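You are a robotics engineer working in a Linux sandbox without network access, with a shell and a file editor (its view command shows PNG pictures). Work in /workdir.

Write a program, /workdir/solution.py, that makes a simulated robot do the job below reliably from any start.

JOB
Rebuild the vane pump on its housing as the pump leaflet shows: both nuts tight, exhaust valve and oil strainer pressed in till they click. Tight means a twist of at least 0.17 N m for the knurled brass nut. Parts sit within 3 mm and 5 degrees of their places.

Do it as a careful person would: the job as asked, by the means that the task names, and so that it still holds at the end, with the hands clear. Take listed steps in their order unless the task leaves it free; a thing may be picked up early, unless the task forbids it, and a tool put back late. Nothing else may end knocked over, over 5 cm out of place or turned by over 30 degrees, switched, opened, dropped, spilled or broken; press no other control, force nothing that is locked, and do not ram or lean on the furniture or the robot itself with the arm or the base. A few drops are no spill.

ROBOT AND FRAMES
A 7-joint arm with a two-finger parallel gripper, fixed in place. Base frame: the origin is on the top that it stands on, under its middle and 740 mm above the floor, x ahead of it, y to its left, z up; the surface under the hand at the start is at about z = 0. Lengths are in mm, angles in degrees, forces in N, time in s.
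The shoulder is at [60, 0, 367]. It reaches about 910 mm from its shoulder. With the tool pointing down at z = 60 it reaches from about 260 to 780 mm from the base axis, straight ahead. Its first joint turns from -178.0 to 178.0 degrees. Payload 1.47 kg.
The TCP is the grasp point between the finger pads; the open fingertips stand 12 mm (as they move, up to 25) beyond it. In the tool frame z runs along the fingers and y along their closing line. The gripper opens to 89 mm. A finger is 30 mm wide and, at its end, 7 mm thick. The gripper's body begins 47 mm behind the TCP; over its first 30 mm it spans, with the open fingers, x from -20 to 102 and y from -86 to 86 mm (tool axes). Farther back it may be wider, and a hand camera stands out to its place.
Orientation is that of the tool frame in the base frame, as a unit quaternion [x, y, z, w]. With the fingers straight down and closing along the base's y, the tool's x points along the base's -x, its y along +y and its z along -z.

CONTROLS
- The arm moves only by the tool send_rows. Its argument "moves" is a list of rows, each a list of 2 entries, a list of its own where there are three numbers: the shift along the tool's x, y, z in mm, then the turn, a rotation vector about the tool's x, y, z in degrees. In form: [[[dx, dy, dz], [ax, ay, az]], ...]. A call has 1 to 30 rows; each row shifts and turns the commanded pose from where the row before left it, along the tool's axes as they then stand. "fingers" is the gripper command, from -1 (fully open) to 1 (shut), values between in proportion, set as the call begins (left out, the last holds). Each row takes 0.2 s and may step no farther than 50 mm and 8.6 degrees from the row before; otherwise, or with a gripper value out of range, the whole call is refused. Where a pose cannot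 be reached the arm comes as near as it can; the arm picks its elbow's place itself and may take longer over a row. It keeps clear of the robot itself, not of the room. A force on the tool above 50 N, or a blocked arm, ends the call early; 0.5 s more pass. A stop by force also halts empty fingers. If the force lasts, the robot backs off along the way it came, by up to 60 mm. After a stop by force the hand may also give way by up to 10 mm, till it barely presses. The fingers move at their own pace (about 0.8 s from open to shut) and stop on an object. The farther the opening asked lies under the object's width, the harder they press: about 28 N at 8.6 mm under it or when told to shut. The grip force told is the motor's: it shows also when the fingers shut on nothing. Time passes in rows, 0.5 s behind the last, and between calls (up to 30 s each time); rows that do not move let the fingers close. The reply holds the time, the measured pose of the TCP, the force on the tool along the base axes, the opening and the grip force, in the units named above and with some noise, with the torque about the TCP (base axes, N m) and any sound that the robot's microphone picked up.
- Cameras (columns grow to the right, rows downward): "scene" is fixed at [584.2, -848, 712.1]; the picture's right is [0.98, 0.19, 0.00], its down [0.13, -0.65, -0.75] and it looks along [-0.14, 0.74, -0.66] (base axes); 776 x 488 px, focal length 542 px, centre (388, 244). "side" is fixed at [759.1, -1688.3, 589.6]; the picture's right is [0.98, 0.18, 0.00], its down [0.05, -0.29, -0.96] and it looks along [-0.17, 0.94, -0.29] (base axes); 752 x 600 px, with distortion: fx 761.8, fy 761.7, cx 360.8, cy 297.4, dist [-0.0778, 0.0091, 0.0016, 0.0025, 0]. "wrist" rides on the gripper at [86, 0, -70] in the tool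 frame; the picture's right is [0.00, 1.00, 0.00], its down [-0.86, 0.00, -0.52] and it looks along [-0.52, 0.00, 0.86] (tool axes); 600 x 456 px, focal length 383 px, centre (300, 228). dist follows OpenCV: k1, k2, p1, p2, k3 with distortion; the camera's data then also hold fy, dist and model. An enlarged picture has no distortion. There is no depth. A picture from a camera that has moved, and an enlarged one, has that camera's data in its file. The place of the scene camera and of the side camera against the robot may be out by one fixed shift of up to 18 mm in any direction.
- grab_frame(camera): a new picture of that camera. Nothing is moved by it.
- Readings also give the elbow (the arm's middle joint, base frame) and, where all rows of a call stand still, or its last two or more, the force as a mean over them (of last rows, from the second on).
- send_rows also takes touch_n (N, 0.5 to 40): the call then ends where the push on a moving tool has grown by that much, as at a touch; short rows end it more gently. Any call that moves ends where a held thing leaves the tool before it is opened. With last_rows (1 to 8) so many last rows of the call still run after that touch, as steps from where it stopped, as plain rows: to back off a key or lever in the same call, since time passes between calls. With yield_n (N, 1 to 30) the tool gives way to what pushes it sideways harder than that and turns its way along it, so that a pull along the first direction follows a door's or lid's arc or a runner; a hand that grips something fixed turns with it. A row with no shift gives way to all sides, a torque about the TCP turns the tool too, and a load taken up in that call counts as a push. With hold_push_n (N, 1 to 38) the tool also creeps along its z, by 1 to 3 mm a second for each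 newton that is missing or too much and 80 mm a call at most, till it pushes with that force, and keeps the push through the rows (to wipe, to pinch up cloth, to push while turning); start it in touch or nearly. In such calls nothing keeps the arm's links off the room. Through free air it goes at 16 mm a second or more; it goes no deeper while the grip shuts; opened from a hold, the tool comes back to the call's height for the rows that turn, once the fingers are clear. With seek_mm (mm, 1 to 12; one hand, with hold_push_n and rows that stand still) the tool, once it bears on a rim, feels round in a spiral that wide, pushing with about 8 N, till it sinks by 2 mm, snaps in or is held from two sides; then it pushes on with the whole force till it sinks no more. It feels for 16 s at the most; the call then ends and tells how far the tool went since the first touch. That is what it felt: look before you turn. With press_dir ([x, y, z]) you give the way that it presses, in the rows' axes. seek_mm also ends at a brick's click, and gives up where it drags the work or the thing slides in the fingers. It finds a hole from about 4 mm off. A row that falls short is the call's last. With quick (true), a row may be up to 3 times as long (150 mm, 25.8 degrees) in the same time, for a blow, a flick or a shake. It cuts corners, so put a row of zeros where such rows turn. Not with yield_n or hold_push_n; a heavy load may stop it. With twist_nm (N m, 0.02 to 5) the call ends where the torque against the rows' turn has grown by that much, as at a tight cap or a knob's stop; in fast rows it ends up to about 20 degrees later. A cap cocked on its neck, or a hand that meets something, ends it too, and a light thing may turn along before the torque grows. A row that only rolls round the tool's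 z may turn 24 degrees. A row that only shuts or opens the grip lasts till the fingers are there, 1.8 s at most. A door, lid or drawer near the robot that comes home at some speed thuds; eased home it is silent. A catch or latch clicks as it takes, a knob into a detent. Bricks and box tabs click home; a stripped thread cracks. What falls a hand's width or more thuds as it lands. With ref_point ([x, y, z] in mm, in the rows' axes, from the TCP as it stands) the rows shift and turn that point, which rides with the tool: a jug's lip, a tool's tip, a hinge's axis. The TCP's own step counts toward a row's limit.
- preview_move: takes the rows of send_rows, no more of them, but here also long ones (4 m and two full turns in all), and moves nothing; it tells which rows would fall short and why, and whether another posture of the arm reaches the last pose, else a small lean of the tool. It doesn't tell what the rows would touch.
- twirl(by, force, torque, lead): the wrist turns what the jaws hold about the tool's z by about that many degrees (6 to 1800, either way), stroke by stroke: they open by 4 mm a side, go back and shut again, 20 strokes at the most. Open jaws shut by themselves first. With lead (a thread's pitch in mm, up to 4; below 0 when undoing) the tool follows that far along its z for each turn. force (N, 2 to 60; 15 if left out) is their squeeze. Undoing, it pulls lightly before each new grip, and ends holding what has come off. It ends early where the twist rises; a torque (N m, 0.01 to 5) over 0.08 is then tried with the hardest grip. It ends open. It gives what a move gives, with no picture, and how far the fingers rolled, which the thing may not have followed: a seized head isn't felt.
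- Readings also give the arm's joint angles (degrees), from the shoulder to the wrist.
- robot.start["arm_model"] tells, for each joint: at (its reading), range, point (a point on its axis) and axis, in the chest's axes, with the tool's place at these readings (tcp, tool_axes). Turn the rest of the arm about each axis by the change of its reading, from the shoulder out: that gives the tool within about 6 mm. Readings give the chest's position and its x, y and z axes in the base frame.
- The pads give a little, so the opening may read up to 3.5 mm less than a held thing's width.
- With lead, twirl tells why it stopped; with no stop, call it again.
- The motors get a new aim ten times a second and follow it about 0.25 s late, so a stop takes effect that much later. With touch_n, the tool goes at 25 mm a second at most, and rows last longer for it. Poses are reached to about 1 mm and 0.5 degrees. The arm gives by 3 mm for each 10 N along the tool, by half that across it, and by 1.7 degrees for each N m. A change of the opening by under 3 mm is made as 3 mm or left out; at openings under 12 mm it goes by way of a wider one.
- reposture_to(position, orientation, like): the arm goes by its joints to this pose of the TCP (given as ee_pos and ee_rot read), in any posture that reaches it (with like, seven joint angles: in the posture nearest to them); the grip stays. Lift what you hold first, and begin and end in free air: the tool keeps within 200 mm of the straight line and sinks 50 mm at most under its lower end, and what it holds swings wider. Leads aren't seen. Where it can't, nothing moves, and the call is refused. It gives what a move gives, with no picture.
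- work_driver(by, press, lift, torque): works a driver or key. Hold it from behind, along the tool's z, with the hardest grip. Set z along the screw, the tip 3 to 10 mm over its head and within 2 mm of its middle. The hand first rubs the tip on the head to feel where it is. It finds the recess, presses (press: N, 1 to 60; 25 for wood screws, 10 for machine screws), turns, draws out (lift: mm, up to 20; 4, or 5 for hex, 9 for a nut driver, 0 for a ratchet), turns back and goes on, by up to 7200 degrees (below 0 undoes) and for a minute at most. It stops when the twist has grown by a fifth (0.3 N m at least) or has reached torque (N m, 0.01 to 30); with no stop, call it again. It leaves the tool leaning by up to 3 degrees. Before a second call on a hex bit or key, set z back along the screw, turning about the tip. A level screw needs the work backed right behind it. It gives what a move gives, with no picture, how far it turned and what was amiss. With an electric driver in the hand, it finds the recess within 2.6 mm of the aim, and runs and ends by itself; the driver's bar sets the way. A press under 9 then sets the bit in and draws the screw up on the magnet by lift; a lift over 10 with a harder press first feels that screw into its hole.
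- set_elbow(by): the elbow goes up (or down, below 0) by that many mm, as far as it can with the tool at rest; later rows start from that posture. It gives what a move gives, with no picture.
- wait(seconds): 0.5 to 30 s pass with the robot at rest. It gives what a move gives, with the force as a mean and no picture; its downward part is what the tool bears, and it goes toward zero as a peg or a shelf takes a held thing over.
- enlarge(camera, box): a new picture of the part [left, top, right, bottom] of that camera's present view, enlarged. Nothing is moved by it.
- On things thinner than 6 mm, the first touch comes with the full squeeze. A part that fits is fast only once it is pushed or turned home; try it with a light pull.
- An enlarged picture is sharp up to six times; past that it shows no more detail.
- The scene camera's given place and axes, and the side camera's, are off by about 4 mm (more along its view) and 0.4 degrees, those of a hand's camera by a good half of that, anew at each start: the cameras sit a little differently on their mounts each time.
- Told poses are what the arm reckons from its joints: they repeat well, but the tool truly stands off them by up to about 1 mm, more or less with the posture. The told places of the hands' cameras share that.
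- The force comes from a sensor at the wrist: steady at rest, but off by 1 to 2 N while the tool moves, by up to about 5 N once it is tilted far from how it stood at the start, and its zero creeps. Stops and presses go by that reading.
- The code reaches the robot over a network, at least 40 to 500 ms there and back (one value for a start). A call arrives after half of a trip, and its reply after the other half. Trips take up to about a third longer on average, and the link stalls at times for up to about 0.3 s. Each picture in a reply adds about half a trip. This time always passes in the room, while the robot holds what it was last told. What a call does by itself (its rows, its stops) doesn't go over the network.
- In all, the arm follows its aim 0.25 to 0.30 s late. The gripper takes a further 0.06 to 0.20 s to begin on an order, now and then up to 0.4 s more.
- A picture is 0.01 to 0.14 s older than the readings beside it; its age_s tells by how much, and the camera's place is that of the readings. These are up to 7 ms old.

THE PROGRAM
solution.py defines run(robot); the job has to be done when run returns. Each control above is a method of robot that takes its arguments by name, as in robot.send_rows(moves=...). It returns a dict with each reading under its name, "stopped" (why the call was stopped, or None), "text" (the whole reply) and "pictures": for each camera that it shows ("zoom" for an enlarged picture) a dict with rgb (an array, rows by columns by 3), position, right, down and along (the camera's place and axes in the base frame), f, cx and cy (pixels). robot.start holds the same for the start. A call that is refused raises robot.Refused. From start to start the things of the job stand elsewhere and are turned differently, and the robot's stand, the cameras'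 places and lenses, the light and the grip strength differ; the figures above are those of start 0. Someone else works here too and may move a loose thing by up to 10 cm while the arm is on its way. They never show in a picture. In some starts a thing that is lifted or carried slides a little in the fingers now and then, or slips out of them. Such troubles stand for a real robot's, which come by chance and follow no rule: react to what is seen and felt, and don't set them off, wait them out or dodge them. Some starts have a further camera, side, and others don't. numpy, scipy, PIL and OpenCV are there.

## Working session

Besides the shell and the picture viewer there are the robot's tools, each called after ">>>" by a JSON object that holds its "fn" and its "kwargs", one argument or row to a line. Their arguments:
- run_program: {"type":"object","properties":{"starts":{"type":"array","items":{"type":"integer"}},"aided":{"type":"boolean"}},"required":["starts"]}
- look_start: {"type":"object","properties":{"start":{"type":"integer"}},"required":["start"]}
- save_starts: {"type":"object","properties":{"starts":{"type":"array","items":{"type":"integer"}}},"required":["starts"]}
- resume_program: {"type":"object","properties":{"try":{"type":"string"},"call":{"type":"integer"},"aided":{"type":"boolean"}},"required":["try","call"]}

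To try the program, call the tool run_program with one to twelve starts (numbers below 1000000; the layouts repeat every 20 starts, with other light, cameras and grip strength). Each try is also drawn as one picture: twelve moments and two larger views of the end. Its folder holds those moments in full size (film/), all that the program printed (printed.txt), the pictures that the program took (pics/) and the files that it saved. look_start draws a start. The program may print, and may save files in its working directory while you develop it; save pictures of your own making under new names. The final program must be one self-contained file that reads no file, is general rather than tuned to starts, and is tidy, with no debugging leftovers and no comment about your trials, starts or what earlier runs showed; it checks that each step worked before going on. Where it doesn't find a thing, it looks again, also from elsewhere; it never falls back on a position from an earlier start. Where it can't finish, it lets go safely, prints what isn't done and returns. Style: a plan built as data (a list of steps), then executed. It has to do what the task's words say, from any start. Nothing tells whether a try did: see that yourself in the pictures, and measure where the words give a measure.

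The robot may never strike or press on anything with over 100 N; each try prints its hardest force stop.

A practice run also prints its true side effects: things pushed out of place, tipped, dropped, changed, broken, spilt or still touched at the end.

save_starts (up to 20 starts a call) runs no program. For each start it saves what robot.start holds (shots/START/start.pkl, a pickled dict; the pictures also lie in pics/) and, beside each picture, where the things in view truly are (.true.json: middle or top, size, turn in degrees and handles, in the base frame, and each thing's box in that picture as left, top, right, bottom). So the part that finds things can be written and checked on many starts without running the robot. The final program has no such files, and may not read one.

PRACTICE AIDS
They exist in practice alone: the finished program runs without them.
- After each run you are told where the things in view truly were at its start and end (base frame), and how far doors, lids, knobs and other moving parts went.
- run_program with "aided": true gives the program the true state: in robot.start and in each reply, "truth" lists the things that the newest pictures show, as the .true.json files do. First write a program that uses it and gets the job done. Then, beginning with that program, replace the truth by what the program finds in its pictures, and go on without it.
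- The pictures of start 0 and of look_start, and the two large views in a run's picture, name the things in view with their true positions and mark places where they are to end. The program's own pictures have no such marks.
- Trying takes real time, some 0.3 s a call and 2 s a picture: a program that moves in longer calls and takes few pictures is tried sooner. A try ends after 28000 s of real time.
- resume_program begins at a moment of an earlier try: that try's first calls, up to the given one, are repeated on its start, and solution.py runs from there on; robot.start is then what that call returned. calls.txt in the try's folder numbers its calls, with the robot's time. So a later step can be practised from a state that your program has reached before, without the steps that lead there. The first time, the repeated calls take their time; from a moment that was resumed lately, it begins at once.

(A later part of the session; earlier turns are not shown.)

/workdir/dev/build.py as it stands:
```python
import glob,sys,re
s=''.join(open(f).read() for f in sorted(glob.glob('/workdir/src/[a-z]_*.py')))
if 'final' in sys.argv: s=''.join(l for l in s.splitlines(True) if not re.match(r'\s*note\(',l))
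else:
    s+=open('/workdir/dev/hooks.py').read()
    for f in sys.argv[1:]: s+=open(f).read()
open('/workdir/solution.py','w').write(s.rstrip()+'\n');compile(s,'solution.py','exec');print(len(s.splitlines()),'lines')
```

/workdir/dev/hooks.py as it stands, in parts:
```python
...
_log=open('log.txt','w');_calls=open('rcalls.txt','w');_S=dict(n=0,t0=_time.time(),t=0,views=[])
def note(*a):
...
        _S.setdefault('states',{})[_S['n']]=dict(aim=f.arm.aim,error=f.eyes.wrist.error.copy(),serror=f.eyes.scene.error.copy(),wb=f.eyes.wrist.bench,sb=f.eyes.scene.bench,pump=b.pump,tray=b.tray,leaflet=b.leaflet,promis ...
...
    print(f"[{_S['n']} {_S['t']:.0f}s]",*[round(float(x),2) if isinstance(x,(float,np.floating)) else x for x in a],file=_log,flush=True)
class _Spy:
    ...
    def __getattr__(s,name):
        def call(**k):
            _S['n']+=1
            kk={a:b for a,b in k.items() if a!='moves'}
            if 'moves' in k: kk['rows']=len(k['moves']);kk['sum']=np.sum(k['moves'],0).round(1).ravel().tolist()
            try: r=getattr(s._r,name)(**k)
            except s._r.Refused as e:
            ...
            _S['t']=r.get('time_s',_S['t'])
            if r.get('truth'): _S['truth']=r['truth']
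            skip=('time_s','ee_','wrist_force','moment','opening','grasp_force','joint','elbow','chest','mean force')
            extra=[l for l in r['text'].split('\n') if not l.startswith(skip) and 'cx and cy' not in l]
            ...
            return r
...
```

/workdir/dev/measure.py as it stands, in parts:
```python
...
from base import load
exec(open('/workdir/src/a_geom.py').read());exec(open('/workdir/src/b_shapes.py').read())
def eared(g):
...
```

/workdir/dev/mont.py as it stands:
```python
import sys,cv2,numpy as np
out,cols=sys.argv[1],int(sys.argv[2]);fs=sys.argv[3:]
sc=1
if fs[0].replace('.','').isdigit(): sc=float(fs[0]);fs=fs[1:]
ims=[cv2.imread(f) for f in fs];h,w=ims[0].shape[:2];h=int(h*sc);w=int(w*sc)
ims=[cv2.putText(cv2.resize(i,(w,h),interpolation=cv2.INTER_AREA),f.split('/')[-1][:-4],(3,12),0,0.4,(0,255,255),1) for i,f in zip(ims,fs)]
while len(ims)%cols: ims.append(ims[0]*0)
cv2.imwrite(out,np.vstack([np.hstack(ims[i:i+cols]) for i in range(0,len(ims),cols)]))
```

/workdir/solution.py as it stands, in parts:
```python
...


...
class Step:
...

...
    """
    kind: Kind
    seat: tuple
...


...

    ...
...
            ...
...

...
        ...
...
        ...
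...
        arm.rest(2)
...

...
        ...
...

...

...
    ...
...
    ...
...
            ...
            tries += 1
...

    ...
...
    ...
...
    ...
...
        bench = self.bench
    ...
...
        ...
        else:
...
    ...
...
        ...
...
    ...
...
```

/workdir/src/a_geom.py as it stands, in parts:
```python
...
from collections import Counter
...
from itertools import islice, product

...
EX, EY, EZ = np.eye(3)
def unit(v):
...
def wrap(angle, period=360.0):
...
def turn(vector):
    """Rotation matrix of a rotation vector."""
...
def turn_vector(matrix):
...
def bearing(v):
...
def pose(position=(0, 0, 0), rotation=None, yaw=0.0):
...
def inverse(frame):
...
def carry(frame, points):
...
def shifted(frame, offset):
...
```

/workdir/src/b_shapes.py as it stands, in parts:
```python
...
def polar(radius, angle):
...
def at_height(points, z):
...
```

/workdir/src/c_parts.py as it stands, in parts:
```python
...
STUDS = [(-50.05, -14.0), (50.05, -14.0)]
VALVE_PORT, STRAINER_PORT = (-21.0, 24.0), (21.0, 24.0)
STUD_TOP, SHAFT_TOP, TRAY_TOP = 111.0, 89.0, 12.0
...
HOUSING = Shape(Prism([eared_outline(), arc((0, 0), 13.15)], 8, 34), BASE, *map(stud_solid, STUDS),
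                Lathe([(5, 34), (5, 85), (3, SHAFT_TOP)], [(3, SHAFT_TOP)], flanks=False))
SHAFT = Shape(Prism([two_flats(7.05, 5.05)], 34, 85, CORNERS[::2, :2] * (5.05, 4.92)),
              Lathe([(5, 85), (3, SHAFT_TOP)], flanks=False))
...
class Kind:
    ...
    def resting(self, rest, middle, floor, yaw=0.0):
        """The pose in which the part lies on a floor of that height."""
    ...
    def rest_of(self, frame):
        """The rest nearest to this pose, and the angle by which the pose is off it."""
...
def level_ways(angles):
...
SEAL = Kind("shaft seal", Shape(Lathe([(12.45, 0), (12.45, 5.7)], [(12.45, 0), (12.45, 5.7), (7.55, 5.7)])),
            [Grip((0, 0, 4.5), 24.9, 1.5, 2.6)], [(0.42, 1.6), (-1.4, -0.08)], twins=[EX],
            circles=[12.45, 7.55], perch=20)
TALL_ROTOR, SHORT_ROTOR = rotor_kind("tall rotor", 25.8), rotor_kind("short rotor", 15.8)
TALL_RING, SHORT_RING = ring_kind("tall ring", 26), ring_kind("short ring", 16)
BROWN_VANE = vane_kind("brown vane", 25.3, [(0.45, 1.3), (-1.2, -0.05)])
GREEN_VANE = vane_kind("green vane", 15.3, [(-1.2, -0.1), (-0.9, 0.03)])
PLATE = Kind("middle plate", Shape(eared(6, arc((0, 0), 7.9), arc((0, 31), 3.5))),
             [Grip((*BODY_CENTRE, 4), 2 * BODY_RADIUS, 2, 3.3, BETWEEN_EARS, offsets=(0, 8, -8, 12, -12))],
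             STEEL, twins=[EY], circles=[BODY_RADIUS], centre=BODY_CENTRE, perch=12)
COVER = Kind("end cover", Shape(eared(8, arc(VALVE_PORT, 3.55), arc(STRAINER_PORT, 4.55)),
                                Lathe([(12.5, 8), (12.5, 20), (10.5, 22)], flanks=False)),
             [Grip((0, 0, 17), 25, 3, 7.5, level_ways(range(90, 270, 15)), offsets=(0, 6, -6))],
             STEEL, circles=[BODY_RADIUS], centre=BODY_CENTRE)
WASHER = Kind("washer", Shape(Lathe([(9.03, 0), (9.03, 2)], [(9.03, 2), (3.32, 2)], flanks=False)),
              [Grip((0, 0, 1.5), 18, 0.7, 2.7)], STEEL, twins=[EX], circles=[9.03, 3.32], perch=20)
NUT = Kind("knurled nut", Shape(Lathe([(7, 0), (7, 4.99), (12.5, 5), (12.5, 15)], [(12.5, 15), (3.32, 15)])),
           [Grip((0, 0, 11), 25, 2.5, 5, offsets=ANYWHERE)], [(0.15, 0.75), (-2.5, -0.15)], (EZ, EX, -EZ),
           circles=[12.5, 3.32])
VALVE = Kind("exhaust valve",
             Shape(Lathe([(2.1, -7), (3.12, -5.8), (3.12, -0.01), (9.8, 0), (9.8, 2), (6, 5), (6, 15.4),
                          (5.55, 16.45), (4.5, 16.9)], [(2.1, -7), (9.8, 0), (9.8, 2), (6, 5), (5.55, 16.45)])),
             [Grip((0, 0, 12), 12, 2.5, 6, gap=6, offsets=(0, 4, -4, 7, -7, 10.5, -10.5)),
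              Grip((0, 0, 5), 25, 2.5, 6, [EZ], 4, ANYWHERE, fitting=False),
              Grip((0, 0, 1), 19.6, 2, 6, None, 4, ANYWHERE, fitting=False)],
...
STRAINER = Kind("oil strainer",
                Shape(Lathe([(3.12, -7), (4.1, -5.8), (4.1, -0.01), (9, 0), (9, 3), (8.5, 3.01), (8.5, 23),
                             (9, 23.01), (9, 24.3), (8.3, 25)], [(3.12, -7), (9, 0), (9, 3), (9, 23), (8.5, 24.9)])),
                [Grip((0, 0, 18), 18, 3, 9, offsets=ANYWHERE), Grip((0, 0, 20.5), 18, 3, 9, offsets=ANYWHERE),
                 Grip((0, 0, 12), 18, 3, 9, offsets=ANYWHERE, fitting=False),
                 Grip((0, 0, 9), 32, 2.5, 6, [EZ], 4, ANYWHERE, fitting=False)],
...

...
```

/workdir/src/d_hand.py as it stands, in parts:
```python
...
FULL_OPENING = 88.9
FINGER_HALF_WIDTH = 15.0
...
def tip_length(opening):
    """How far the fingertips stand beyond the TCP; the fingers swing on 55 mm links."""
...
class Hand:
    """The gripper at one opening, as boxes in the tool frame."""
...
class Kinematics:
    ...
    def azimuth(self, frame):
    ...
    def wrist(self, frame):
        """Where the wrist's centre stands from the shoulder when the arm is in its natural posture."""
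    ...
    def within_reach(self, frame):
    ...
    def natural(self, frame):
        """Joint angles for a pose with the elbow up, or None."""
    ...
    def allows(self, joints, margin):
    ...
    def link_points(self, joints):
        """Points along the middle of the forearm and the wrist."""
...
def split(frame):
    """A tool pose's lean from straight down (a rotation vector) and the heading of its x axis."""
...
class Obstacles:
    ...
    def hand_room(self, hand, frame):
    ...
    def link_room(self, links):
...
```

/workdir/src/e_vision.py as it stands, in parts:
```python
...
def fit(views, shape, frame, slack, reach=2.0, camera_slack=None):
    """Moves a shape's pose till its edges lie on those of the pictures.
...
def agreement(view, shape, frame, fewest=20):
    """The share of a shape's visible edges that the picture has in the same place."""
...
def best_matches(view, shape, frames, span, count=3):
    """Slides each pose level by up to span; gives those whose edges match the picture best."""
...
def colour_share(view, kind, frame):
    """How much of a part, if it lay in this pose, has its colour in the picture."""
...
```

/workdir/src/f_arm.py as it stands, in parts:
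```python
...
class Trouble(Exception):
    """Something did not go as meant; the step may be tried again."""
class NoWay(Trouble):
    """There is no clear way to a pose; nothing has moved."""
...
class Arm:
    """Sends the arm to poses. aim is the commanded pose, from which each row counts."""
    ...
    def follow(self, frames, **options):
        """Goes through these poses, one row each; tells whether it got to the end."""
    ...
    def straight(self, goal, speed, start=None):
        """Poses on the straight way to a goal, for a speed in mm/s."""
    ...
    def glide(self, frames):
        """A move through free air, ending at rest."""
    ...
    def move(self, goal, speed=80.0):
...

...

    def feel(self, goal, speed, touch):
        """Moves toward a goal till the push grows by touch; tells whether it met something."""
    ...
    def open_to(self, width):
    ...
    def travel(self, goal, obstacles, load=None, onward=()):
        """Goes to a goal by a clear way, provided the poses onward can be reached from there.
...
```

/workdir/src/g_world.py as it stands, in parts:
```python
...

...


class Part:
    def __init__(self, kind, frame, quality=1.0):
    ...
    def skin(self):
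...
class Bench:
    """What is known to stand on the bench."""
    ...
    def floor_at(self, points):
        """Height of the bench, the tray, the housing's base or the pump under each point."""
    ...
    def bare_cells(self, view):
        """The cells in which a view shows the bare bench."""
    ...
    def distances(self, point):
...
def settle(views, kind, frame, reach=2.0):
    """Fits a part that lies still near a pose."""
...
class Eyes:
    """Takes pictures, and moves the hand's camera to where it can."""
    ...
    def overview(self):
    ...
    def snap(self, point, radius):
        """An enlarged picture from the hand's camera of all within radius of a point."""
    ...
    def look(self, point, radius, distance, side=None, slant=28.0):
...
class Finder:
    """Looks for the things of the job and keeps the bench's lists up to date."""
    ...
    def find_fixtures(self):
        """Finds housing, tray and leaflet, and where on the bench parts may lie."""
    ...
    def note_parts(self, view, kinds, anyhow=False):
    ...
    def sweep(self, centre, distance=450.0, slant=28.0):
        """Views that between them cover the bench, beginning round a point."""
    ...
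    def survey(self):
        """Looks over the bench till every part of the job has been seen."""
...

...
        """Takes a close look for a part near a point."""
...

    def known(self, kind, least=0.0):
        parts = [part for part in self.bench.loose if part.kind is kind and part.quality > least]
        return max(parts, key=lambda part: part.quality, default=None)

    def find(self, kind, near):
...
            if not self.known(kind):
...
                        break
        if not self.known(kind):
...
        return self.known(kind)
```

```bash
cd /workdir && python3 - <<'EOF'
s=open('src/g_world.py').read()
a=s.index('    def look_again')
s=s[:a]+'''    def look_again(self, kind, point):
        """Takes a close look for a part near a point."""
        radius = kind.shape.radius + 35
        self.note_parts(self.eyes.look(point, radius, 200 + 1.5 * radius), lookalikes(kind), anyhow=True)

    def known(self, kind, least=0.0):
        parts = [part for part in self.bench.loose if part.kind is kind and part.quality > least]
        return max(parts, key=lambda part: part.quality, default=None)

    def find(self, kind, near):
        """A loose part of this kind; if none is known, searches outward from a point, from two heights."""
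        for distance, slant in ((400, 28), (330, 8)):
            if not self.known(kind):
                for view in self.sweep(near, distance, slant):
                    self.note_parts(view, lookalikes(kind), anyhow=True)
                    if self.known(kind, 0.7):
                        break
        if not self.known(kind):
            raise Missing(f"no {kind.name} is to be seen")
        return self.known(kind)


'''
s=s.replace('class Part:','''class Missing(Exception):
    """A part is nowhere on the bench."""


class Part:''',1)
open('src/g_world.py','w').write(s)
s=open('src/a_geom.py').read().replace('from itertools import chain, islice','from dataclasses import dataclass\nfrom itertools import islice');open('src/a_geom.py','w').write(s)
s=open('src/c_parts.py').read()
a=s.index('LOOKALIKES')
s=s[:a]+'''

def lookalikes(kind):
    groups = (TALL_ROTOR, SHORT_ROTOR), (TALL_RING, SHORT_RING, PLATE, COVER), (BROWN_VANE, SEAL)
    return next((group for group in groups if kind in group), (kind,))


'''
open('src/c_parts.py','w').write(s)
EOF
cat > src/h_grasp.py <<'EOF'
# ---------------------------------------------------------------- choosing a grasp

HOVER = 45.0
TIP_CLEARANCE = 1.0


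@dataclass
class Grasp:
    """hold is the part's pose in the tool frame; goal is its pose when it is let go."""
    grip: Grip
    hold: np.ndarray
    goal: np.ndarray

    @property
    def opening(self):
        return min(FULL_OPENING, max(12.5, self.grip.width + 2 * self.grip.gap))

    def tool_for(self, frame):
        return frame @ inverse(self.hold)


class Planner:
    """Finds the ways in which a part can be taken from where it lies and let go at one of some goals."""
    TILTS = range(-64, 65, 8)

    def __init__(self, kinematics, bench, part):
        self.kinematics, self.part = kinematics, part
        self.obstacles = bench.obstacles(but=part)
        self.floor = min(part.floor, bench.floor_at(part.middle))
        self.rooms = {}

    def strain(self, tool):
        """How awkward a tool pose is for the arm."""
        if tool[2, 2] > -0.39 or abs(tool[2, 1]) > 0.1 or not self.kinematics.within_reach(tool):
            return np.inf
        lean, heading = split(tool)
        roll = abs(wrap(self.kinematics.azimuth(tool) - heading))
        return np.linalg.norm(lean) + 0.03 * roll + 0.5 * max(0.0, roll - 140)

    def directions(self, grip):
        """The turns of the tool, in the part's frame, that give a grip, with their strain at the pick."""
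        frame = self.part.frame
        for (rank, way), sign in product(enumerate(grip.ways or level_ways(range(0, 180, 15))), (1, -1)):
            closing = frame[:3, :3] @ way * sign
            for tilt in self.TILTS if abs(closing[2]) < 0.1 else ():
                along = turn(closing * tilt) @ unit(closing * closing[2] - EZ)
                rotation = np.column_stack([np.cross(closing, along), closing, along])
                strain = self.strain(pose(carry(frame, grip.point), rotation))
                if np.isfinite(strain):
                    yield frame[:3, :3].T @ rotation, strain + 0.3 * rank * bool(grip.ways)

    def options(self, grips, goals, floor):
        """All grasps in which the fingertips stay above the floors at both ends, with their costs."""
        for grip in grips:
            for (rotation, strain), (goal, extra) in product(self.directions(grip), goals):
                cost = strain + extra + 1.5 * self.strain(goal @ pose(grip.point, rotation))
                for offset in grip.offsets if np.isfinite(cost) else ():
                    depth = grip.depth
                    for frame, level in ((self.part.frame, self.floor), (goal, floor)):
                        across, _, along = frame[2, :3] @ rotation
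                        corner = carry(frame, grip.point)[2] - offset * across - FINGER_HALF_WIDTH * abs(across)
                        depth = min(depth, (corner - level - TIP_CLEARANCE) / -along)
                    if depth >= grip.least:
                        hold = pose((offset, 0, tip_length(grip.width) - depth)) @ inverse(pose(grip.point, rotation))
                        yield cost + abs(offset) + 25 * (1 - depth / grip.depth), Grasp(grip, hold, goal)

    def room(self, grasp, frame, rise):
        """The room that the hand has at a pose of the part and on the way up from it; below 0 if the arm can't."""
        tool = grasp.tool_for(frame)
        key = (*tool[:3, 3].round(), *tool[:3, :2].round(2).flat, grasp.opening)
        if key not in self.rooms:
            room = min(self.obstacles.hand_room(Hand(width), shifted(tool, EZ * height))
                       for width in (grasp.grip.width, grasp.opening) for height in (0, 12, 30))
            for end in (tool, shifted(tool, EZ * rise)):
                if room > 0:
                    joints = self.kinematics.natural(end)
                    if not self.kinematics.allows(joints, 5) or self.obstacles.link_room(self.kinematics.link_points(joints)) < 0:
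                        room = -1.0
            self.rooms[key] = room
        return self.rooms[key]

    def grasps(self, grips, goals, floor, rise=HOVER):
        """Workable grasps, best first. goals are (pose, cost) pairs; rise is the way down to them."""
        found = []
        for cost, grasp in sorted(self.options(grips, goals, floor), key=lambda option: option[0])[:4000]:
            if len(found) >= 12 and (cost > min(total for total, _ in found) or len(found) >= 60):
                break
            if Hand(grasp.grip.width).distance(carry(grasp.hold, self.part.kind.shape.skin[::3])).min() < -0.3:
                continue
            pick = self.room(grasp, self.part.frame, HOVER)
            place = self.room(grasp, grasp.goal, rise) if pick > 0.7 else -1.0
            if place > 0.7:
                found.append((cost + 20 / pick + 20 / place, grasp))
        note('grasps', len(found), len(self.rooms), [round(c) for c, _ in found[:6]])
        return [grasp for _, grasp in sorted(found, key=lambda option: option[0])]


EOF
cat > src/i_work.py <<'EOF'
# ---------------------------------------------------------------- handling the parts

class Slipped(Trouble):
    """The part is not, or no longer, between the fingers."""


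@dataclass
class Step:
    """A part and its seat in the pump's frame.

    mouth is how far above its seat the part first meets the pump; proud, how far above its
    seat the fingers let it go. finish names what is done to it after that.
    """
    kind: Kind
    seat: tuple
    mouth: float
    proud: float = 0.0
    finish: str = None


class Fitter:
    """Carries out the steps."""
    SEARCH = [np.zeros(2)] + [polar(0.65 * ring, 360 * (i + ring / 2) / (6 * ring)) for ring in (1, 2, 3) for i in range(6 * ring)]

    def __init__(self, robot, kinds):
        self.robot, self.arm = robot, Arm(robot)
        self.bench = Bench(self.arm.kinematics.shoulder)
        self.eyes = Eyes(robot, self.arm, self.bench)
        self.finder = Finder(self.eyes, kinds)
        self.held = self.grasp = None

    @property
    def held_frame(self):
        return self.arm.tool @ self.grasp.hold

    def rise(self, height, speed=80.0):
        self.arm.move(shifted(self.arm.aim, EZ * height), speed)

    def approach(self, part, grasps):
        """Brings the open hand over a part for the first of these grasps that the arm can get to."""
        obstacles = self.bench.obstacles()
        for grasp in grasps[:10]:
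            tool = grasp.tool_for(part.frame)
            if abs(self.arm.opening - grasp.opening) > 3:
                self.arm.open_to(grasp.opening)
            try:
                self.arm.travel(shifted(tool, EZ * HOVER), obstacles, onward=[tool])
            except NoWay:
                continue
            note('grasp', part.kind.name, grasp.grip.width, carry(grasp.hold, grasp.grip.point), 'pick', split(tool), 'place', split(grasp.tool_for(grasp.goal)))
            return grasp
        raise NoWay(f"the hand cannot get at the {part.kind.name}")

    def pick(self, part, grasps):
        """Takes a last look at a part from just above it, grips it and lifts it."""
        arm, kind = self.arm, part.kind
        grasp = self.approach(part, grasps)
        view = self.eyes.snap(part.middle, kind.shape.radius + 12)
        self.bench.loose.remove(part)
        part = max((settle([view], kind, frame) for frame in [part.frame] + best_matches(view, kind.shape, [part.frame], 6)),
                   key=lambda match: match.quality)
        note('hover', part.middle, part.quality)
        if part.quality < 0.45:
            raise Trouble(f"the {kind.name} is not where it was seen")
        tool = grasp.tool_for(part.frame)
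        tips = carry(tool, Hand(grasp.opening).corners)[:, 2].min()
        arm.move(shifted(tool, EZ * (part.skin[:, 2].max() - tips + 6)), 60)
        if arm.feel(arm.corrected(tool), 12, 4) and arm.tool[2, 3] - tool[2, 3] > 1.2:
            raise Trouble(f"the fingers met something beside the {kind.name}")
        arm.rest(2)
        hold = inverse(arm.tool) @ part.frame
        point = carry(hold, grasp.grip.point) * (1, 0, 1)
        self.held, self.grasp = part, Grasp(grasp.grip, shifted(grasp.hold, point - carry(grasp.hold, grasp.grip.point)), grasp.goal)
        arm.open_to(grasp.grip.width - 10)
        note('gripped', arm.opening, arm.reading['grasp_force'], arm.force, 'err', (arm.tool - tool)[:3, 3])
        self.check_grip()
        arm.glide(arm.straight(shifted(arm.aim, EZ * 12), 25) + arm.straight(shifted(arm.aim, EZ * HOVER), 80, shifted(arm.aim, EZ * 12)))
        self.check_grip()

    def check_grip(self):
        width = self.grasp.grip.width
        if not width - 3.6 < self.arm.opening < width + 1.6:
            raise Slipped(f"the {self.held.kind.name} is not properly between the fingers")

    def carry_over(self, rise):
        """Brings the held part over its goal and measures how it sits in the fingers there."""
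        arm, grasp, kind = self.arm, self.grasp, self.held.kind
        tool = grasp.tool_for(grasp.goal)
        arm.travel(shifted(tool, EZ * rise), self.bench.obstacles(), (kind.shape, grasp.hold), [tool])
        self.check_grip()
        view = self.eyes.snap(carry(self.held_frame, kind.shape.middle), kind.shape.radius + 8)
        frame = self.fit_held(view, self.held_frame, (0.7, 0.2, 0.3, 0.3, 0.7, 1.0), 1.0)
        note('held', carry(inverse(arm.tool) @ frame, grasp.grip.point) - carry(grasp.hold, grasp.grip.point), turn_vector(inverse(arm.tool) @ frame @ inverse(grasp.hold)), agreement(view, kind.shape, frame))
        grasp.hold = inverse(arm.tool) @ frame

    def fit_held(self, view, frame, slack, reach):
        """Fits the held part's pose; slack is in the tool's axes and about the gripped point."""
        axes, lever = self.arm.tool[:3, :3], frame[:3, :3] @ -self.grasp.grip.point
        basis = np.block([[axes, np.radians(np.cross(axes.T, lever)).T], [np.zeros((3, 3)), axes]])
        return fit([view], self.held.kind.shape, frame, basis * slack, reach)

    def let_go(self):
        """Opens the fingers and draws them up and away."""
        part, frame = self.held, self.held_frame
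        self.arm.open_to(self.grasp.opening)
        self.held = None
        self.rise(HOVER, 60)
        return Part(part.kind, frame)

    def lower(self, mouth):
        """Lowers the held part onto its goal; where it is stopped short, feels round for the way in."""
        arm, grasp = self.arm, self.grasp
        tool = grasp.tool_for(grasp.goal)
        arm.move(shifted(tool, EZ * (mouth + 8)), 60)
        arm.move(shifted(arm.corrected(tool), EZ * (mouth + 3)), 15)
        note('above', (arm.tool - tool)[:3, 3])
        centre, lowest, tries = arm.aim[:2, 3], np.inf, 0
        while tries < len(self.SEARCH):
            height = arm.aim[2, 3] - tool[2, 3]
            column = pose((*(centre + self.SEARCH[tries]), tool[2, 3]), tool[:3, :3])
            if tries:
                arm.follow([shifted(arm.aim, EZ * 1.2)] + [shifted(column, EZ * (height + 1.2))] * 2)
            arm.follow(self.descent(column, arm.aim[2, 3] - tool[2, 3]), touch_n=3.5)
            height = arm.tool[2, 3] - tool[2, 3]
            note('  lower', tries, (arm.tool - tool)[:3, 3], arm.force, bool(arm.reading['stopped']))
            self.check_grip()
            if height < 1.3:
                return
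            if height < lowest - 1.5:
                centre, lowest, tries = column[:2, 3], height, 0
            tries += 1
        raise Trouble(f"the {self.held.kind.name} does not go in")

    @staticmethod
    def descent(goal, height):
        """Poses down to just past a goal: slow at first and at last."""
        frames, start = [], height
        while height > -1.2:
            height -= 1.0 if min(start - height - 4, height) < 6 else 3.0
            frames.append(shifted(goal, EZ * height))
        return frames

    def seat_of(self, step):
        """A part's place: vanes go by their rotor, plugs by the cover, the rest by the housing."""
        host = self.bench.pump
        for part in self.bench.fitted:
            if (step.kind, part.kind) in HOSTS:
                host = pose((*part.frame[:2, 3], self.bench.pump[2, 3]), yaw=bearing(host[:3, 0]) + wrap(bearing(part.frame[:3, 0]) - bearing(host[:3, 0]), 180))
        return host @ pose(step.seat)

    def fitting_grasps(self, part, step):
        kind, goal = part.kind, shifted(self.seat_of(step), EZ * step.proud)
        turns = [pose(yaw=yaw) for yaw in range(0, 360, 15)] if kind.round else kind.twins
        goals = [(goal @ twin, 0.0) for twin in turns]
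        floor = self.bench.floor_at(carry(self.bench.pump, at_height([(0, 20), (0, 40)], 0.0)))
        floor = max(step.seat[2] + self.bench.pump[2, 3], floor.min())
        rise = max(HOVER, STUD_TOP + 22 - carry(goal, kind.shape.skin)[:, 2].min())
        grips = [grip for grip in kind.grips if grip.fitting]
        return Planner(self.arm.kinematics, self.bench, part).grasps(grips, goals, floor, rise), rise

    def free_spots(self, part):
        """Places on the bare bench, in easy reach and with room for the hand, nearest first."""
        bench = self.bench
        bare = ndimage.binary_closing(bench.bare_cells(self.eyes.overview())) | (bench.distances(part.middle) < 1)
        cells = np.rint((bench.obstacles(but=part).points[:, :2] - bench.cells[0, 0, :2]) / bench.CELL).astype(int)
        bare[tuple(cells.clip(0, len(bare) - 1).T[::-1])] = False
        room = ndimage.distance_transform_edt(bare) * bench.CELL - part.kind.shape.radius
        reach = bench.distances(self.arm.kinematics.shoulder)
        cost = bench.distances(part.middle) / 4 + abs(reach - 470).clip(60) - 4 * room.clip(0, 60)
        cost[room < 15] = np.inf
        while np.isfinite(cost.min()):
            spot = bench.cells.reshape(-1, 3)[cost.argmin()]
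            cost[bench.distances(spot) < 90] = np.inf
            yield spot

    def restage(self, part):
        """Sets a part down where it is easier to take, turned further upright if that can be done."""
        kind, rest = part.kind, part.kind.rest_of(part.frame)[0]
        spots = list(islice(self.free_spots(part), 2))
        planner = Planner(self.arm.kinematics, self.bench, part)
        for new_rest, spot in product(range(rest + 1), spots):
            goals = [(kind.resting(new_rest, spot, 0.0, yaw) @ twin, 0.0) for yaw in range(0, 360, 20) for twin in kind.twins]
            grasps = planner.grasps(kind.grips, goals, 0.0)
            if grasps:
                break
        else:
            raise NoWay(f"the hand cannot get at the {kind.name}")
        note('restage', rest, new_rest, spot)
        self.pick(part, grasps)
        self.set_down()

    def set_down(self):
        self.carry_over(HOVER)
        tool = self.grasp.tool_for(self.grasp.goal)
        self.arm.move(shifted(tool, EZ * 12), 50)
        self.arm.follow(self.descent(shifted(tool, -EZ), 13), touch_n=1.5)
        note('set down', (self.arm.tool - tool)[:3, 3], self.arm.force, bool(self.arm.reading['stopped']))
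        part = self.let_go()
        self.finder.look_again(part.kind, part.middle)

    def inspect(self, step):
        """Fits the part at its seat to a picture from where the hand stands."""
        seat, shape = self.seat_of(step), step.kind.shape
        view = self.eyes.snap(carry(seat, shape.middle), shape.radius + 12)
        view.screens += [(HOUSING, self.bench.pump), (SHAFT, self.bench.pump)]
        view.screens += [(part.kind.shape, part.frame) for part in self.bench.fitted[-5:]]
        frame = fit([view], shape, seat, (1, 1, 0.3, 0, 0, 2), 1.5)
        part = Part(step.kind, frame, agreement(view, shape, frame))
        note('inspect', carry(inverse(self.bench.pump), frame[:3, 3]), turn_vector(inverse(self.bench.pump) @ frame), part.quality, colour_share(view, step.kind, frame))
        return part

    def attempt(self, step, near):
        for _ in range(5):
            part = self.finder.find(step.kind, near)
            grasps, rise = self.fitting_grasps(part, step)
            if grasps:
                break
            self.restage(part)
            near = self.arm.tool[:3, 3]
        self.pick(part, grasps)
        self.carry_over(rise)
        self.lower(step.mouth - step.proud)
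        if step.finish:
            getattr(self, step.finish)(step)
        else:
            self.let_go()
        self.bench.fitted.append(self.inspect(step))


EOF
cat > src/z_run.py <<'EOF'
# ---------------------------------------------------------------- the plan

HOSTS = [(BROWN_VANE, TALL_ROTOR), (GREEN_VANE, SHORT_ROTOR), (VALVE, COVER), (STRAINER, COVER)]


def stage(rotor, ring, vane, level, height):
    return [Step(rotor, (0, 0, level), SHAFT_TOP - level),
            Step(ring, (0, 0, level), STUD_TOP - level),
            *(Step(vane, (x, 0, level), height, proud=8.5) for x in (-19.9, 19.9))]


def make_plan():
    """The leaflet's steps, in its order."""
    return [Step(SEAL, (0, 0, 28), SHAFT_TOP - 28, proud=5.2),
            *stage(TALL_ROTOR, TALL_RING, BROWN_VANE, 34, 26),
            Step(PLATE, (0, 0, 60), STUD_TOP - 60),
            *stage(SHORT_ROTOR, SHORT_RING, GREEN_VANE, 66, 16),
            Step(COVER, (0, 0, 82), STUD_TOP - 82),
            *(Step(WASHER, (*stud, 90), STUD_TOP - 90, proud=3.5) for stud in STUDS),
            *(Step(NUT, (*stud, 92), STUD_TOP - 92, proud=17, finish="tighten") for stud in STUDS),
            Step(STRAINER, (*STRAINER_PORT, 90), 7, proud=2, finish="press_in"),
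            Step(VALVE, (*VALVE_PORT, 90), 7, proud=2, finish="press_in")]


def run(robot):
    plan = make_plan()
    fitter = Fitter(robot, [step.kind for step in plan])
    fitter.finder.find_fixtures()
    fitter.finder.survey()
    for step in plan[:13]:
        note('=====', step.kind.name, fitter)
        fitter.attempt(step, fitter.bench.pump[:3, 3])
EOF
python3 - <<'EOF'
s=open('/workdir/src/f_arm.py').read()
s=s.replace('''    def feel(self''','''    def corrected(self, goal):
        """What to aim at for a goal straight below, given how the tool now stands off its aim."""
        return shifted(goal, 0.7 * (self.aim - self.tool)[:3, 3])

    def feel(self''')
open('/workdir/src/f_arm.py','w').write(s)
s=open('/workdir/dev/hooks.py').read()
s=s.replace('''def note(*a):
''','''def note(*a):
    if a and isinstance(a[-1],Fitter):
        f=a[-1];b=f.bench;a=a[:-1]
        _S.setdefault('states',{})[_S['n']]=dict(aim=f.arm.aim,error=f.eyes.wrist.error.copy(),serror=f.eyes.scene.error.copy(),wb=f.eyes.wrist.bench,sb=f.eyes.scene.bench,pump=b.pump,tray=b.tray,leaflet=b.leaflet,promise=np.float16(f.finder.promise),
            loose=[(p.kind.name,p.frame,p.quality) for p in b.loose],fitted=[(p.kind.name,p.frame,p.quality) for p in b.fitted])
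        _pickle.dump(_S['states'],open('states.pkl','wb'))
''')
open('/workdir/dev/hooks.py','w').write(s)
EOF
python3 dev/build.py
```

```text
1739 lines
```

>>> {"fn": "run_program", "kwargs": {
  "starts": [0],
  "aided": true
}}

```text
start 0: the program crashed; ended at 350 s after 192 calls; force stops 0; side effects: vp tall rotor is still touched; picture: runs/008_start0/film.png
truly, at the start (base frame, mm): orange shaft seal middle [443.0, -197.0, 23.0], turned -50.0 degrees; tall slotted rotor middle [300.0, 172.0, 13.0], turned -122.0 degrees; tall stator ring middle [220.0, 25.0, 13.0], turned 148.0 degrees; tall brown vane middle [478.0, -148.0, 25.0], turned 40.0 degrees; tall brown vane middle [504.0, -179.0, 25.0], turned 40.0 degrees; short slotted rotor middle [330.0, 316.0, 8.0], turned 71.0 degrees; short stator ring middle [370.0, 63.0, 8.0], turned -129.0 degrees; short green vane middle [491.0, -58.0, 8.0], turned -149.0 degrees; short green vane middle [384.0, -281.0, 8.0], turned 27.0 degrees; flat middle plate middle [712.0, -230.0, 15.0], turned -19.0 degrees; black end cover middle [576.0, -99.0, 11.0], turned -44.0 degrees; small steel washer middle [488.0, -251.0, 21.0], turned -50.0 degrees; small steel washer middle [526.0, -297.0, 21.0], turned -50.0 degrees; knurled brass nut middle [297.0, -210.0, 8.0], turned -155.0 degrees; knurled brass nut middle [259.0, -119.0, 8.0], turned 91.0 degrees; red exhaust valve middle [587.0, -446.0, 9.0], turned -155.0 degrees
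truly, at the end (base frame, mm): orange shaft seal middle [361.0, -78.0, 33.0], turned -35.0 degrees; tall slotted rotor middle [361.0, -77.0, 49.0], turned 134.0 degrees; tall stator ring middle [220.0, 25.0, 13.0], turned 148.0 degrees; tall brown vane middle [478.0, -148.0, 25.0], turned 40.0 degrees; tall brown vane middle [504.0, -179.0, 25.0], turned 40.0 degrees; short slotted rotor middle [330.0, 316.0, 8.0], turned 71.0 degrees; short stator ring middle [370.0, 63.0, 8.0], turned -129.0 degrees; short green vane middle [491.0, -58.0, 8.0], turned -149.0 degrees; short green vane middle [384.0, -281.0, 8.0], turned 27.0 degrees; flat middle plate middle [712.0, -230.0, 15.0], turned -19.0 degrees; black end cover middle [576.0, -99.0, 11.0], turned -44.0 degrees; small steel washer middle [488.0, -251.0, 21.0], turned -50.0 degrees; small steel washer middle [526.0, -297.0, 21.0], turned -50.0 degrees; knurled brass nut middle [297.0, -210.0, 8.0], turned -155.0 degrees; knurled brass nut middle [259.0, -119.0, 8.0], turned 91.0 degrees; red exhaust valve middle [587.0, -446.0, 9.0], turned -155.0 degrees
Traceback (most recent call last):
  File "solution.py", line 1737, in run
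    try: _run(_Spy(robot))
         ~~~~^^^^^^^^^^^^^
  File "solution.py", line 1697, in run
    fitter.attempt(step, fitter.bench.pump[:3, 3])
    ~~~~~~~~~~~~~~^^^^^^^^^^^^^^^^^^^^^^^^^^^^^^^^
  File "solution.py", line 1658, in attempt
    self.lower(step.mouth - step.proud)
    ~~~~~~~~~~^^^^^^^^^^^^^^^^^^^^^^^^^
  File "solution.py", line 1568, in lower
    raise Trouble(f"the {self.held.kind.name} does not go in")
<run_path>.Trouble: the tall rotor does not go in
```

```bash
cd /workdir
grep -v "lower [1-9]" runs/008_start0/log.txt | cut -c1-200 | head -110; tail -1 runs/008_start0/log.txt
```

```text
[1 0s]   > grab_frame taken
[1 0s] fixtures 0.74 0.94 0.81
[16 29s] housing [-0.22 -0.45 -2.21  0.11  0.27  0.1 ] [361.1  -78.07  -0.34] [  0.    0.  -45.1] [0.91 0.89 0.83 0.93 0.92]
[16 29s] shaft [2.17 1.23 0.9  1.4  1.71 1.61 1.61 1.67 1.44 1.33 1.28 1.01 0.93 1.03 1.12 1.28 1.12 1.95 3.26 1.73 1.24 1.4  1.6  1.75 1.55 1.78 1.49 1.56 1.36 1.17 0.96 0.88 0.72 0.85 1.08 1.06]
[16 29s] shaft [0.   0.   0.26]
[19 33s]   saw end cover [576.38 -99.32  11.  ] 0 0.95
[19 33s]   saw washer [ 487.61 -250.09   21.  ] 0 0.97
[19 33s]   saw tall ring [220.3   25.82  13.  ] 0 0.74
[19 33s]   saw knurled nut [ 297.04 -209.51    7.5 ] 0 0.92
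[19 33s]   saw green vane [ 383.25 -275.23    7.65] 0 0.92
[19 33s]   saw shaft seal [ 443.26 -196.7    22.85] 0 0.91
[19 33s]   saw brown vane [ 506.06 -184.42   14.5 ] 1 0.91
[19 33s]   saw knurled nut [ 259.23 -118.85    7.5 ] 0 0.9
[19 33s]   saw green vane [488.66 -54.47   7.65] 0 0.88
[19 33s]   saw brown vane [ 477.87 -147.66   24.65] 0 0.85
[19 33s]   saw short ring [370.61  63.62   8.  ] 0 0.63
[21 44s] straighten [  24.6  -53.7   20.8  154.4    8.1   75.3 -104.2] 4.2
[22 46s]    -> [ 50.1 -49.6   1.1 154.3  -8.4  75.4 -86.9] [ 0.32 -0.45 -0.08]
[23 46s]   saw tall rotor [300.24 171.52  12.9 ] 0 1.0
[23 46s]   saw tall ring [219.76  25.26  13.  ] 0 1.0
[23 46s]   saw short ring [370.15  63.05   8.  ] 0 0.99
[23 46s]   saw green vane [487.35 -55.08   7.65] 0 0.94
[23 46s]   saw knurled nut [ 258.72 -119.36    7.5 ] 0 0.94
[23 46s]   saw short rotor [464.08 166.37   7.9 ] 0 0.56
[25 59s] straighten [  5.4  28.3 -29.9  80.6   4.7  75.9 -83. ] 6.96
[26 61s]    -> [-16.   25.6  -1.3  80.4  -8.4  76.3 -75.2] [-0.39 -0.53  0.01]
[27 61s]   saw middle plate [ 713.16 -230.43   15.  ] 0 0.86
[27 61s]   saw washer [ 527.17 -296.47   21.  ] 0 1.0
[27 61s]   saw washer [ 488.99 -250.31   21.  ] 0 1.0
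[27 61s]   saw green vane [ 385.39 -280.47    7.65] 0 0.97
[27 61s]   saw brown vane [ 479.35 -147.9    24.65] 0 0.96
[27 61s]   saw brown vane [ 505.14 -178.67   24.65] 0 0.93
[27 61s]   saw shaft seal [ 444.47 -196.41   22.85] 0 0.89
[27 61s]   saw exhaust valve [ 588.12 -445.13    8.64] 2 0.87
[27 61s]   saw oil strainer [ 480.57 -469.48    8.98] 1 0.73
[30 69s]   saw middle plate [ 712.59 -230.12   15.  ] 0 0.99
[30 69s]   saw end cover [576.76 -98.84  11.  ] 0 0.97
[30 69s]   saw washer [ 488.8  -249.41   21.  ] 0 1.0
[30 69s]   saw brown vane [ 479.16 -148.     24.65] 0 0.99
[30 69s]   saw brown vane [ 503.43 -181.53   22.  ] 2 0.96
[30 69s]   saw shaft seal [ 444.05 -196.07   22.85] 0 0.94
[30 69s]   saw green vane [492.13 -57.05   7.65] 0 0.91
[30 69s]   saw green vane [ 383.56 -281.92    2.5 ] 1 0.69
[32 80s] straighten [ 13.7 -36.1  20.5 147.5  20.8  84.9  23.4] 2.88
[33 82s]    -> [ 37.4 -33.9   0.5 148.2  11.7  81.3  34.1] [-0.25 -0.1  -0.38]
[37 89s]   saw short rotor [330.89 315.53   7.9 ] 0 0.99
[37 89s]   saw tall rotor [300.61 170.79  12.9 ] 0 0.59
[37 89s] ===== shaft seal
[37 89s] grasps 60 29 [20, 21, 21, 21, 21, 21]
[40 103s] grasp shaft seal 24.9 [ 0.    0.   22.29] pick (array([ 0., -0.,  0.]), -30.00000000000237) place (array([ 0., -0.,  0.]), -15.100133232506463)
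[41 103s] hover [ 443.3  -197.32   22.85] 1.0
[45 111s] gripped 24.3 23.5 [-0.02 -0.19  0.37] err [-0.2   0.12 -0.09]
[49 116s] held [0.43 0.79 0.1 ] [ 0.01 -0.14  0.  ] 0.98
[51 120s] above [-0.15  0.52 58.74]
[52 123s]   lower 0 [-0.15  0.12 51.24] [-0.1  0.   0.6] True
[65 148s] inspect [ 0.52  0.13 27.95] [0. 0. 0.] 0.54 1.0
[65 148s] ===== tall rotor
[65 148s] grasps 12 37 [4, 4, 5, 5, 7, 7]
[68 155s] grasp tall rotor 54 [ 0.    0.   13.97] pick (array([ 0., -0.,  0.]), 57.73037677038071) place (array([ 0., -0.,  0.]), -45.10013323250645)
[69 155s] hover [300.31 171.25  12.88] 1.0
[73 163s] gripped 53.6 27.1 [-0.6  -0.01  0.86] err [-0.01  0.25 -0.15]
[77 170s] held [0.22 0.22 0.05] [ 0.11  0.28 -0.22] 0.94
[79 174s] above [ 0.43  0.19 57.77]
[80 180s]   lower 0 [-0.27  0.39  4.47] [-0.3 -0.1 -2.4] True
[192 350s] Traceback (most recent call last):
  File "solution.py", line 1737, in run
    try: _run(_Spy(robot))
         ~~~~^^^^^^^^^^^^^
  File "solution.py", line 1697, in run
    fitter.attempt(step, fitter.bench.pump[:3, 3])
    ~~~~~~~~~~~~~~^^^^^^^^^^^^^^^^^^^^^^^^^^^^^^^^
  File "solution.py", line 1658, in attempt
    self.lower(step.mouth - step.proud)
    ~~~~~~~~~~^^^^^^^^^^^^^^^^^^^^^^^^^
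  File "solution.py", line 1568, in lower
    raise Trouble(f"the {self.held.kind.name} does not go in")
<run_path>.Trouble: the tall rotor does not go in

[192 350s] real 333 cpu 43 pics 16
[192 350s] real 333 cpu 43 pics 16
```

```bash
cd /workdir && grep "lower" runs/008_start0/log.txt | cut -c1-200 | head -32; sed -n '50,66p' runs/008_start0/rcalls.txt | cut -c1-210; python3 dev/mont.py v/m.png 3 $(ls runs/008_start0/pics/*zoom*.png | tail -n 5)
```

```text
[52 123s]   lower 0 [-0.15  0.12 51.24] [-0.1  0.   0.6] True
[54 126s]   lower 1 [ 1.05  1.42 51.14] [-0.1 -0.1  0.5] True
[56 130s]   lower 2 [ 0.05  0.92 51.24] [-0.1 -0.2  0.4] True
[58 132s]   lower 3 [-1.05  0.22 51.24] [-0.2  0.   0.4] True
[60 136s]   lower 4 [ 0.05  0.42 50.94] [-0.1 -0.2  0.3] True
[62 144s]   lower 5 [ 0.15 -0.78 -0.26] [0.1 0.1 1.5] True
[80 180s]   lower 0 [-0.27  0.39  4.47] [-0.3 -0.1 -2.4] True
[82 184s]   lower 1 [-0.17 -0.11  4.67] [-1.2 -0.1 -2.8] True
[84 187s]   lower 2 [-0.17 -0.01  4.47] [-1.2 -0.2 -2.8] True
[86 190s]   lower 3 [-0.47  0.29  4.17] [-0.2  0.  -2.5] True
[88 193s]   lower 4 [-0.47  0.39  3.97] [ 0.   0.  -2.7] True
[90 196s]   lower 5 [-0.47 -0.41  3.97] [ 0.   0.4 -2.8] True
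[92 199s]   lower 6 [-0.17 -0.31  3.87] [-2.5  2.4 -2.4] True
[94 202s]   lower 7 [-0.17 -0.31  3.87] [-2.9  0.6 -1.8] True
[96 205s]   lower 8 [-0.17 -0.21  3.97] [-0.9  0.3 -2.9] True
[98 208s]   lower 9 [-0.77  0.29  3.67] [ 0.  -1.2 -2.3] True
[100 211s]   lower 10 [-0.77  0.29  3.57] [ 0.1 -2.9 -2.8] True
[102 214s]   lower 11 [-0.77  0.49  3.37] [ 0.1 -2.7 -3.1] True
[104 217s]   lower 12 [-0.87  0.49  3.27] [ 0.1 -3.  -2.9] True
[106 220s]   lower 13 [-1.07  0.09  3.27] [ 1.3 -0.3 -2.3] True
[108 223s]   lower 14 [-0.87 -0.31  3.27] [ 1.1  0.2 -3. ] True
[110 226s]   lower 15 [-0.77 -0.41  3.97] [ 0.3  2.7 -3.7] True
[112 230s]   lower 16 [-0.47 -0.41  3.17] [ 0.2  2.9 -2.7] True
[114 233s]   lower 17 [-0.47 -0.51  3.27] [ 0.3  0.8 -3.1] True
[116 236s]   lower 18 [-0.17 -0.11  3.07] [-2.4 -0.7 -2.2] True
[118 239s]   lower 19 [-0.07 -0.01  3.07] [-0.8 -0.4 -3. ] True
[120 242s]   lower 20 [-0.27  0.29  2.87] [-2.  -3.  -2.1] True
[122 245s]   lower 1 [-0.27  0.29  2.87] [-0.1 -0.6 -3.2] True
[124 248s]   lower 2 [-0.67  0.59  2.97] [-1.3 -3.2 -2.5] True
[126 251s]   lower 3 [-0.67  0.49  2.97] [-0.1 -0.6 -3.1] True
[128 254s]   lower 4 [-0.47  0.39  2.87] [-2.7 -1.5 -2. ] True
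[130 256s]   lower 5 [-0.37  0.29  2.87] [-2.3 -1.7 -2.9] True
50 send_rows {'rows': 5, 'sum': [-0.4, -0.8, 36.2, -0.1, 0.1, 0.0]} [360.4, -77.7, 123.1] [-0.1, 0.0, 0.2] [0.0, -0.02, 0.0] 24.3 23.0 [-2.1, -2.8, -12.8, 161.9, -2.0, 20.4, 2.1] 
51 send_rows {'rows': 3, 'sum': [0.1, -0.5, 4.7, 0.0, -0.0, -0.0]} [360.5, -76.6, 118.4] [-0.3, -0.1, 0.2] [0.01, -0.05, 0.0] 24.3 23.7 [-1.9, -1.6, -12.7, 162.0, -1.4, 19.2, 1.9] 
52 send_rows {'touch_n': 3.5, 'rows': 30, 'sum': [-0.1, -0.0, 60.0, 0.0, -0.0, -0.0]} [360.5, -77.0, 110.9] [-0.1, 0.0, 0.6] [0.0, -0.07, 0.0] 24.3 24.0 [-1.7, 0.4, -12.6, 161.9, 0.0, 17.3, 0.9] stopped in row 
53 send_rows {'rows': 3, 'sum': [0.6, -0.8, -1.2, 0.1, -0.2, -0.1]} [361.6, -76.5, 112.0] [-0.3, -0.2, 0.1] [0.02, -0.05, -0.01] 24.3 23.3 [-1.7, 0.2, -12.5, 161.8, -0.2, 17.7, 1.1] 
54 send_rows {'touch_n': 3.5, 'rows': 28, 'sum': [-0.1, -0.0, 54.0, 0.0, 0.0, 0.0]} [361.7, -75.7, 110.8] [-0.1, -0.1, 0.5] [0.03, -0.03, -0.01] 24.3 23.2 [-1.6, 0.5, -12.4, 161.7, 0.0, 17.3, 1.1] stopped in ro
55 send_rows {'rows': 3, 'sum': [-0.8, 0.6, -1.2, 0.1, -0.2, -0.1]} [360.7, -76.0, 112.0] [-0.1, -0.1, 0.3] [0.03, -0.02, -0.01] 24.3 23.4 [-1.7, 0.3, -12.5, 161.3, 0.7, 18.6, 0.3] 
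56 send_rows {'touch_n': 3.5, 'rows': 28, 'sum': [-0.1, -0.0, 54.0, 0.0, 0.0, 0.0]} [360.7, -76.2, 110.9] [-0.1, -0.2, 0.4] [0.03, -0.03, -0.01] 24.3 23.3 [-1.7, 0.6, -12.5, 161.4, 0.9, 18.3, 0.2] stopped in ro
57 send_rows {'rows': 3, 'sum': [-0.4, 0.4, -1.2, -0.2, 0.3, -0.1]} [359.5, -76.7, 111.8] [-0.2, -0.1, 0.2] [0.01, -0.04, 0.0] 24.3 23.4 [-1.7, 0.1, -12.6, 161.7, -0.9, 18.2, 1.2] 
58 send_rows {'touch_n': 3.5, 'rows': 28, 'sum': [-0.1, -0.0, 54.0, 0.0, 0.0, 0.0]} [359.6, -76.9, 110.9] [-0.2, 0.0, 0.4] [0.01, -0.03, -0.01] 24.3 23.1 [-1.7, 0.3, -12.6, 161.7, -0.8, 18.1, 1.1] stopped in ro
59 send_rows {'rows': 3, 'sum': [0.6, 0.0, -1.2, 0.2, 0.2, 0.5]} [360.5, -76.6, 112.4] [-0.2, -0.2, 0.3] [0.03, -0.03, -0.02] 24.3 23.3 [-1.7, -0.1, -12.6, 161.9, -0.4, 17.7, 1.2] 
60 send_rows {'touch_n': 3.5, 'rows': 28, 'sum': [-0.1, -0.0, 54.0, 0.0, 0.0, 0.0]} [360.7, -76.7, 110.6] [-0.1, -0.2, 0.3] [0.03, -0.02, 0.0] 24.3 24.1 [-1.7, 0.4, -12.5, 161.9, 0.0, 17.3, 0.9] stopped in row 
61 send_rows {'rows': 3, 'sum': [0.2, 0.7, -1.2, 0.1, -0.2, 0.0]} [360.7, -77.8, 111.9] [-0.3, 0.0, 0.3] [0.01, -0.07, 0.0] 24.3 23.5 [-1.8, 0.2, -12.6, 161.6, 1.3, 18.0, -0.5] 
62 send_rows {'touch_n': 3.5, 'rows': 28, 'sum': [-0.1, -0.0, 54.0, 0.0, 0.0, 0.0]} [360.8, -77.9, 59.4] [0.1, 0.1, 1.5] [-0.04, 0.02, 0.04] 24.3 23.4 [-6.3, 14.2, -5.0, 159.8, 14.0, 6.2, -9.9] stopped in row 2
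63 send_rows {'fingers': 0.21484814398200236, 'rows': 3, 'sum': [0.0, 0.0, 0.0, 0.0, 0.0, 0.0]} [360.8, -77.9, 59.4] [-0.1, -0.1, 0.5] [0.02, -0.02, 0.0] 34.6 0.0 [-6.3, 14.2, -5.0, 159.8, 14.0, 6.2, -9.9] 
64 send_rows {'rows': 5, 'sum': [0.1, -0.2, -45.0, 0.0, 0.0, 0.0]} [360.1, -77.7, 104.1] [-0.3, -0.1, 0.3] [0.01, -0.04, 0.0] 34.6 0.2 [-0.8, 2.2, -13.2, 161.6, 2.8, 16.2, -1.6] 
65 enlarge {'camera': 'wrist', 'box': [226, 166, 376, 280]} 
66 send_rows {'fingers': -0.43982002249718777, 'rows': 4, 'sum': [0.0, 0.0, 0.0, 0.0, 0.0, 0.0]} [360.2, -77.6, 104.0] [-0.1, -0.2, 0.3] [0.04, -0.02, -0.01] 64.2 0.1 [-0.8, 2.2, -13.2, 161.6, 2.9, 16.2, -1.6] 
```

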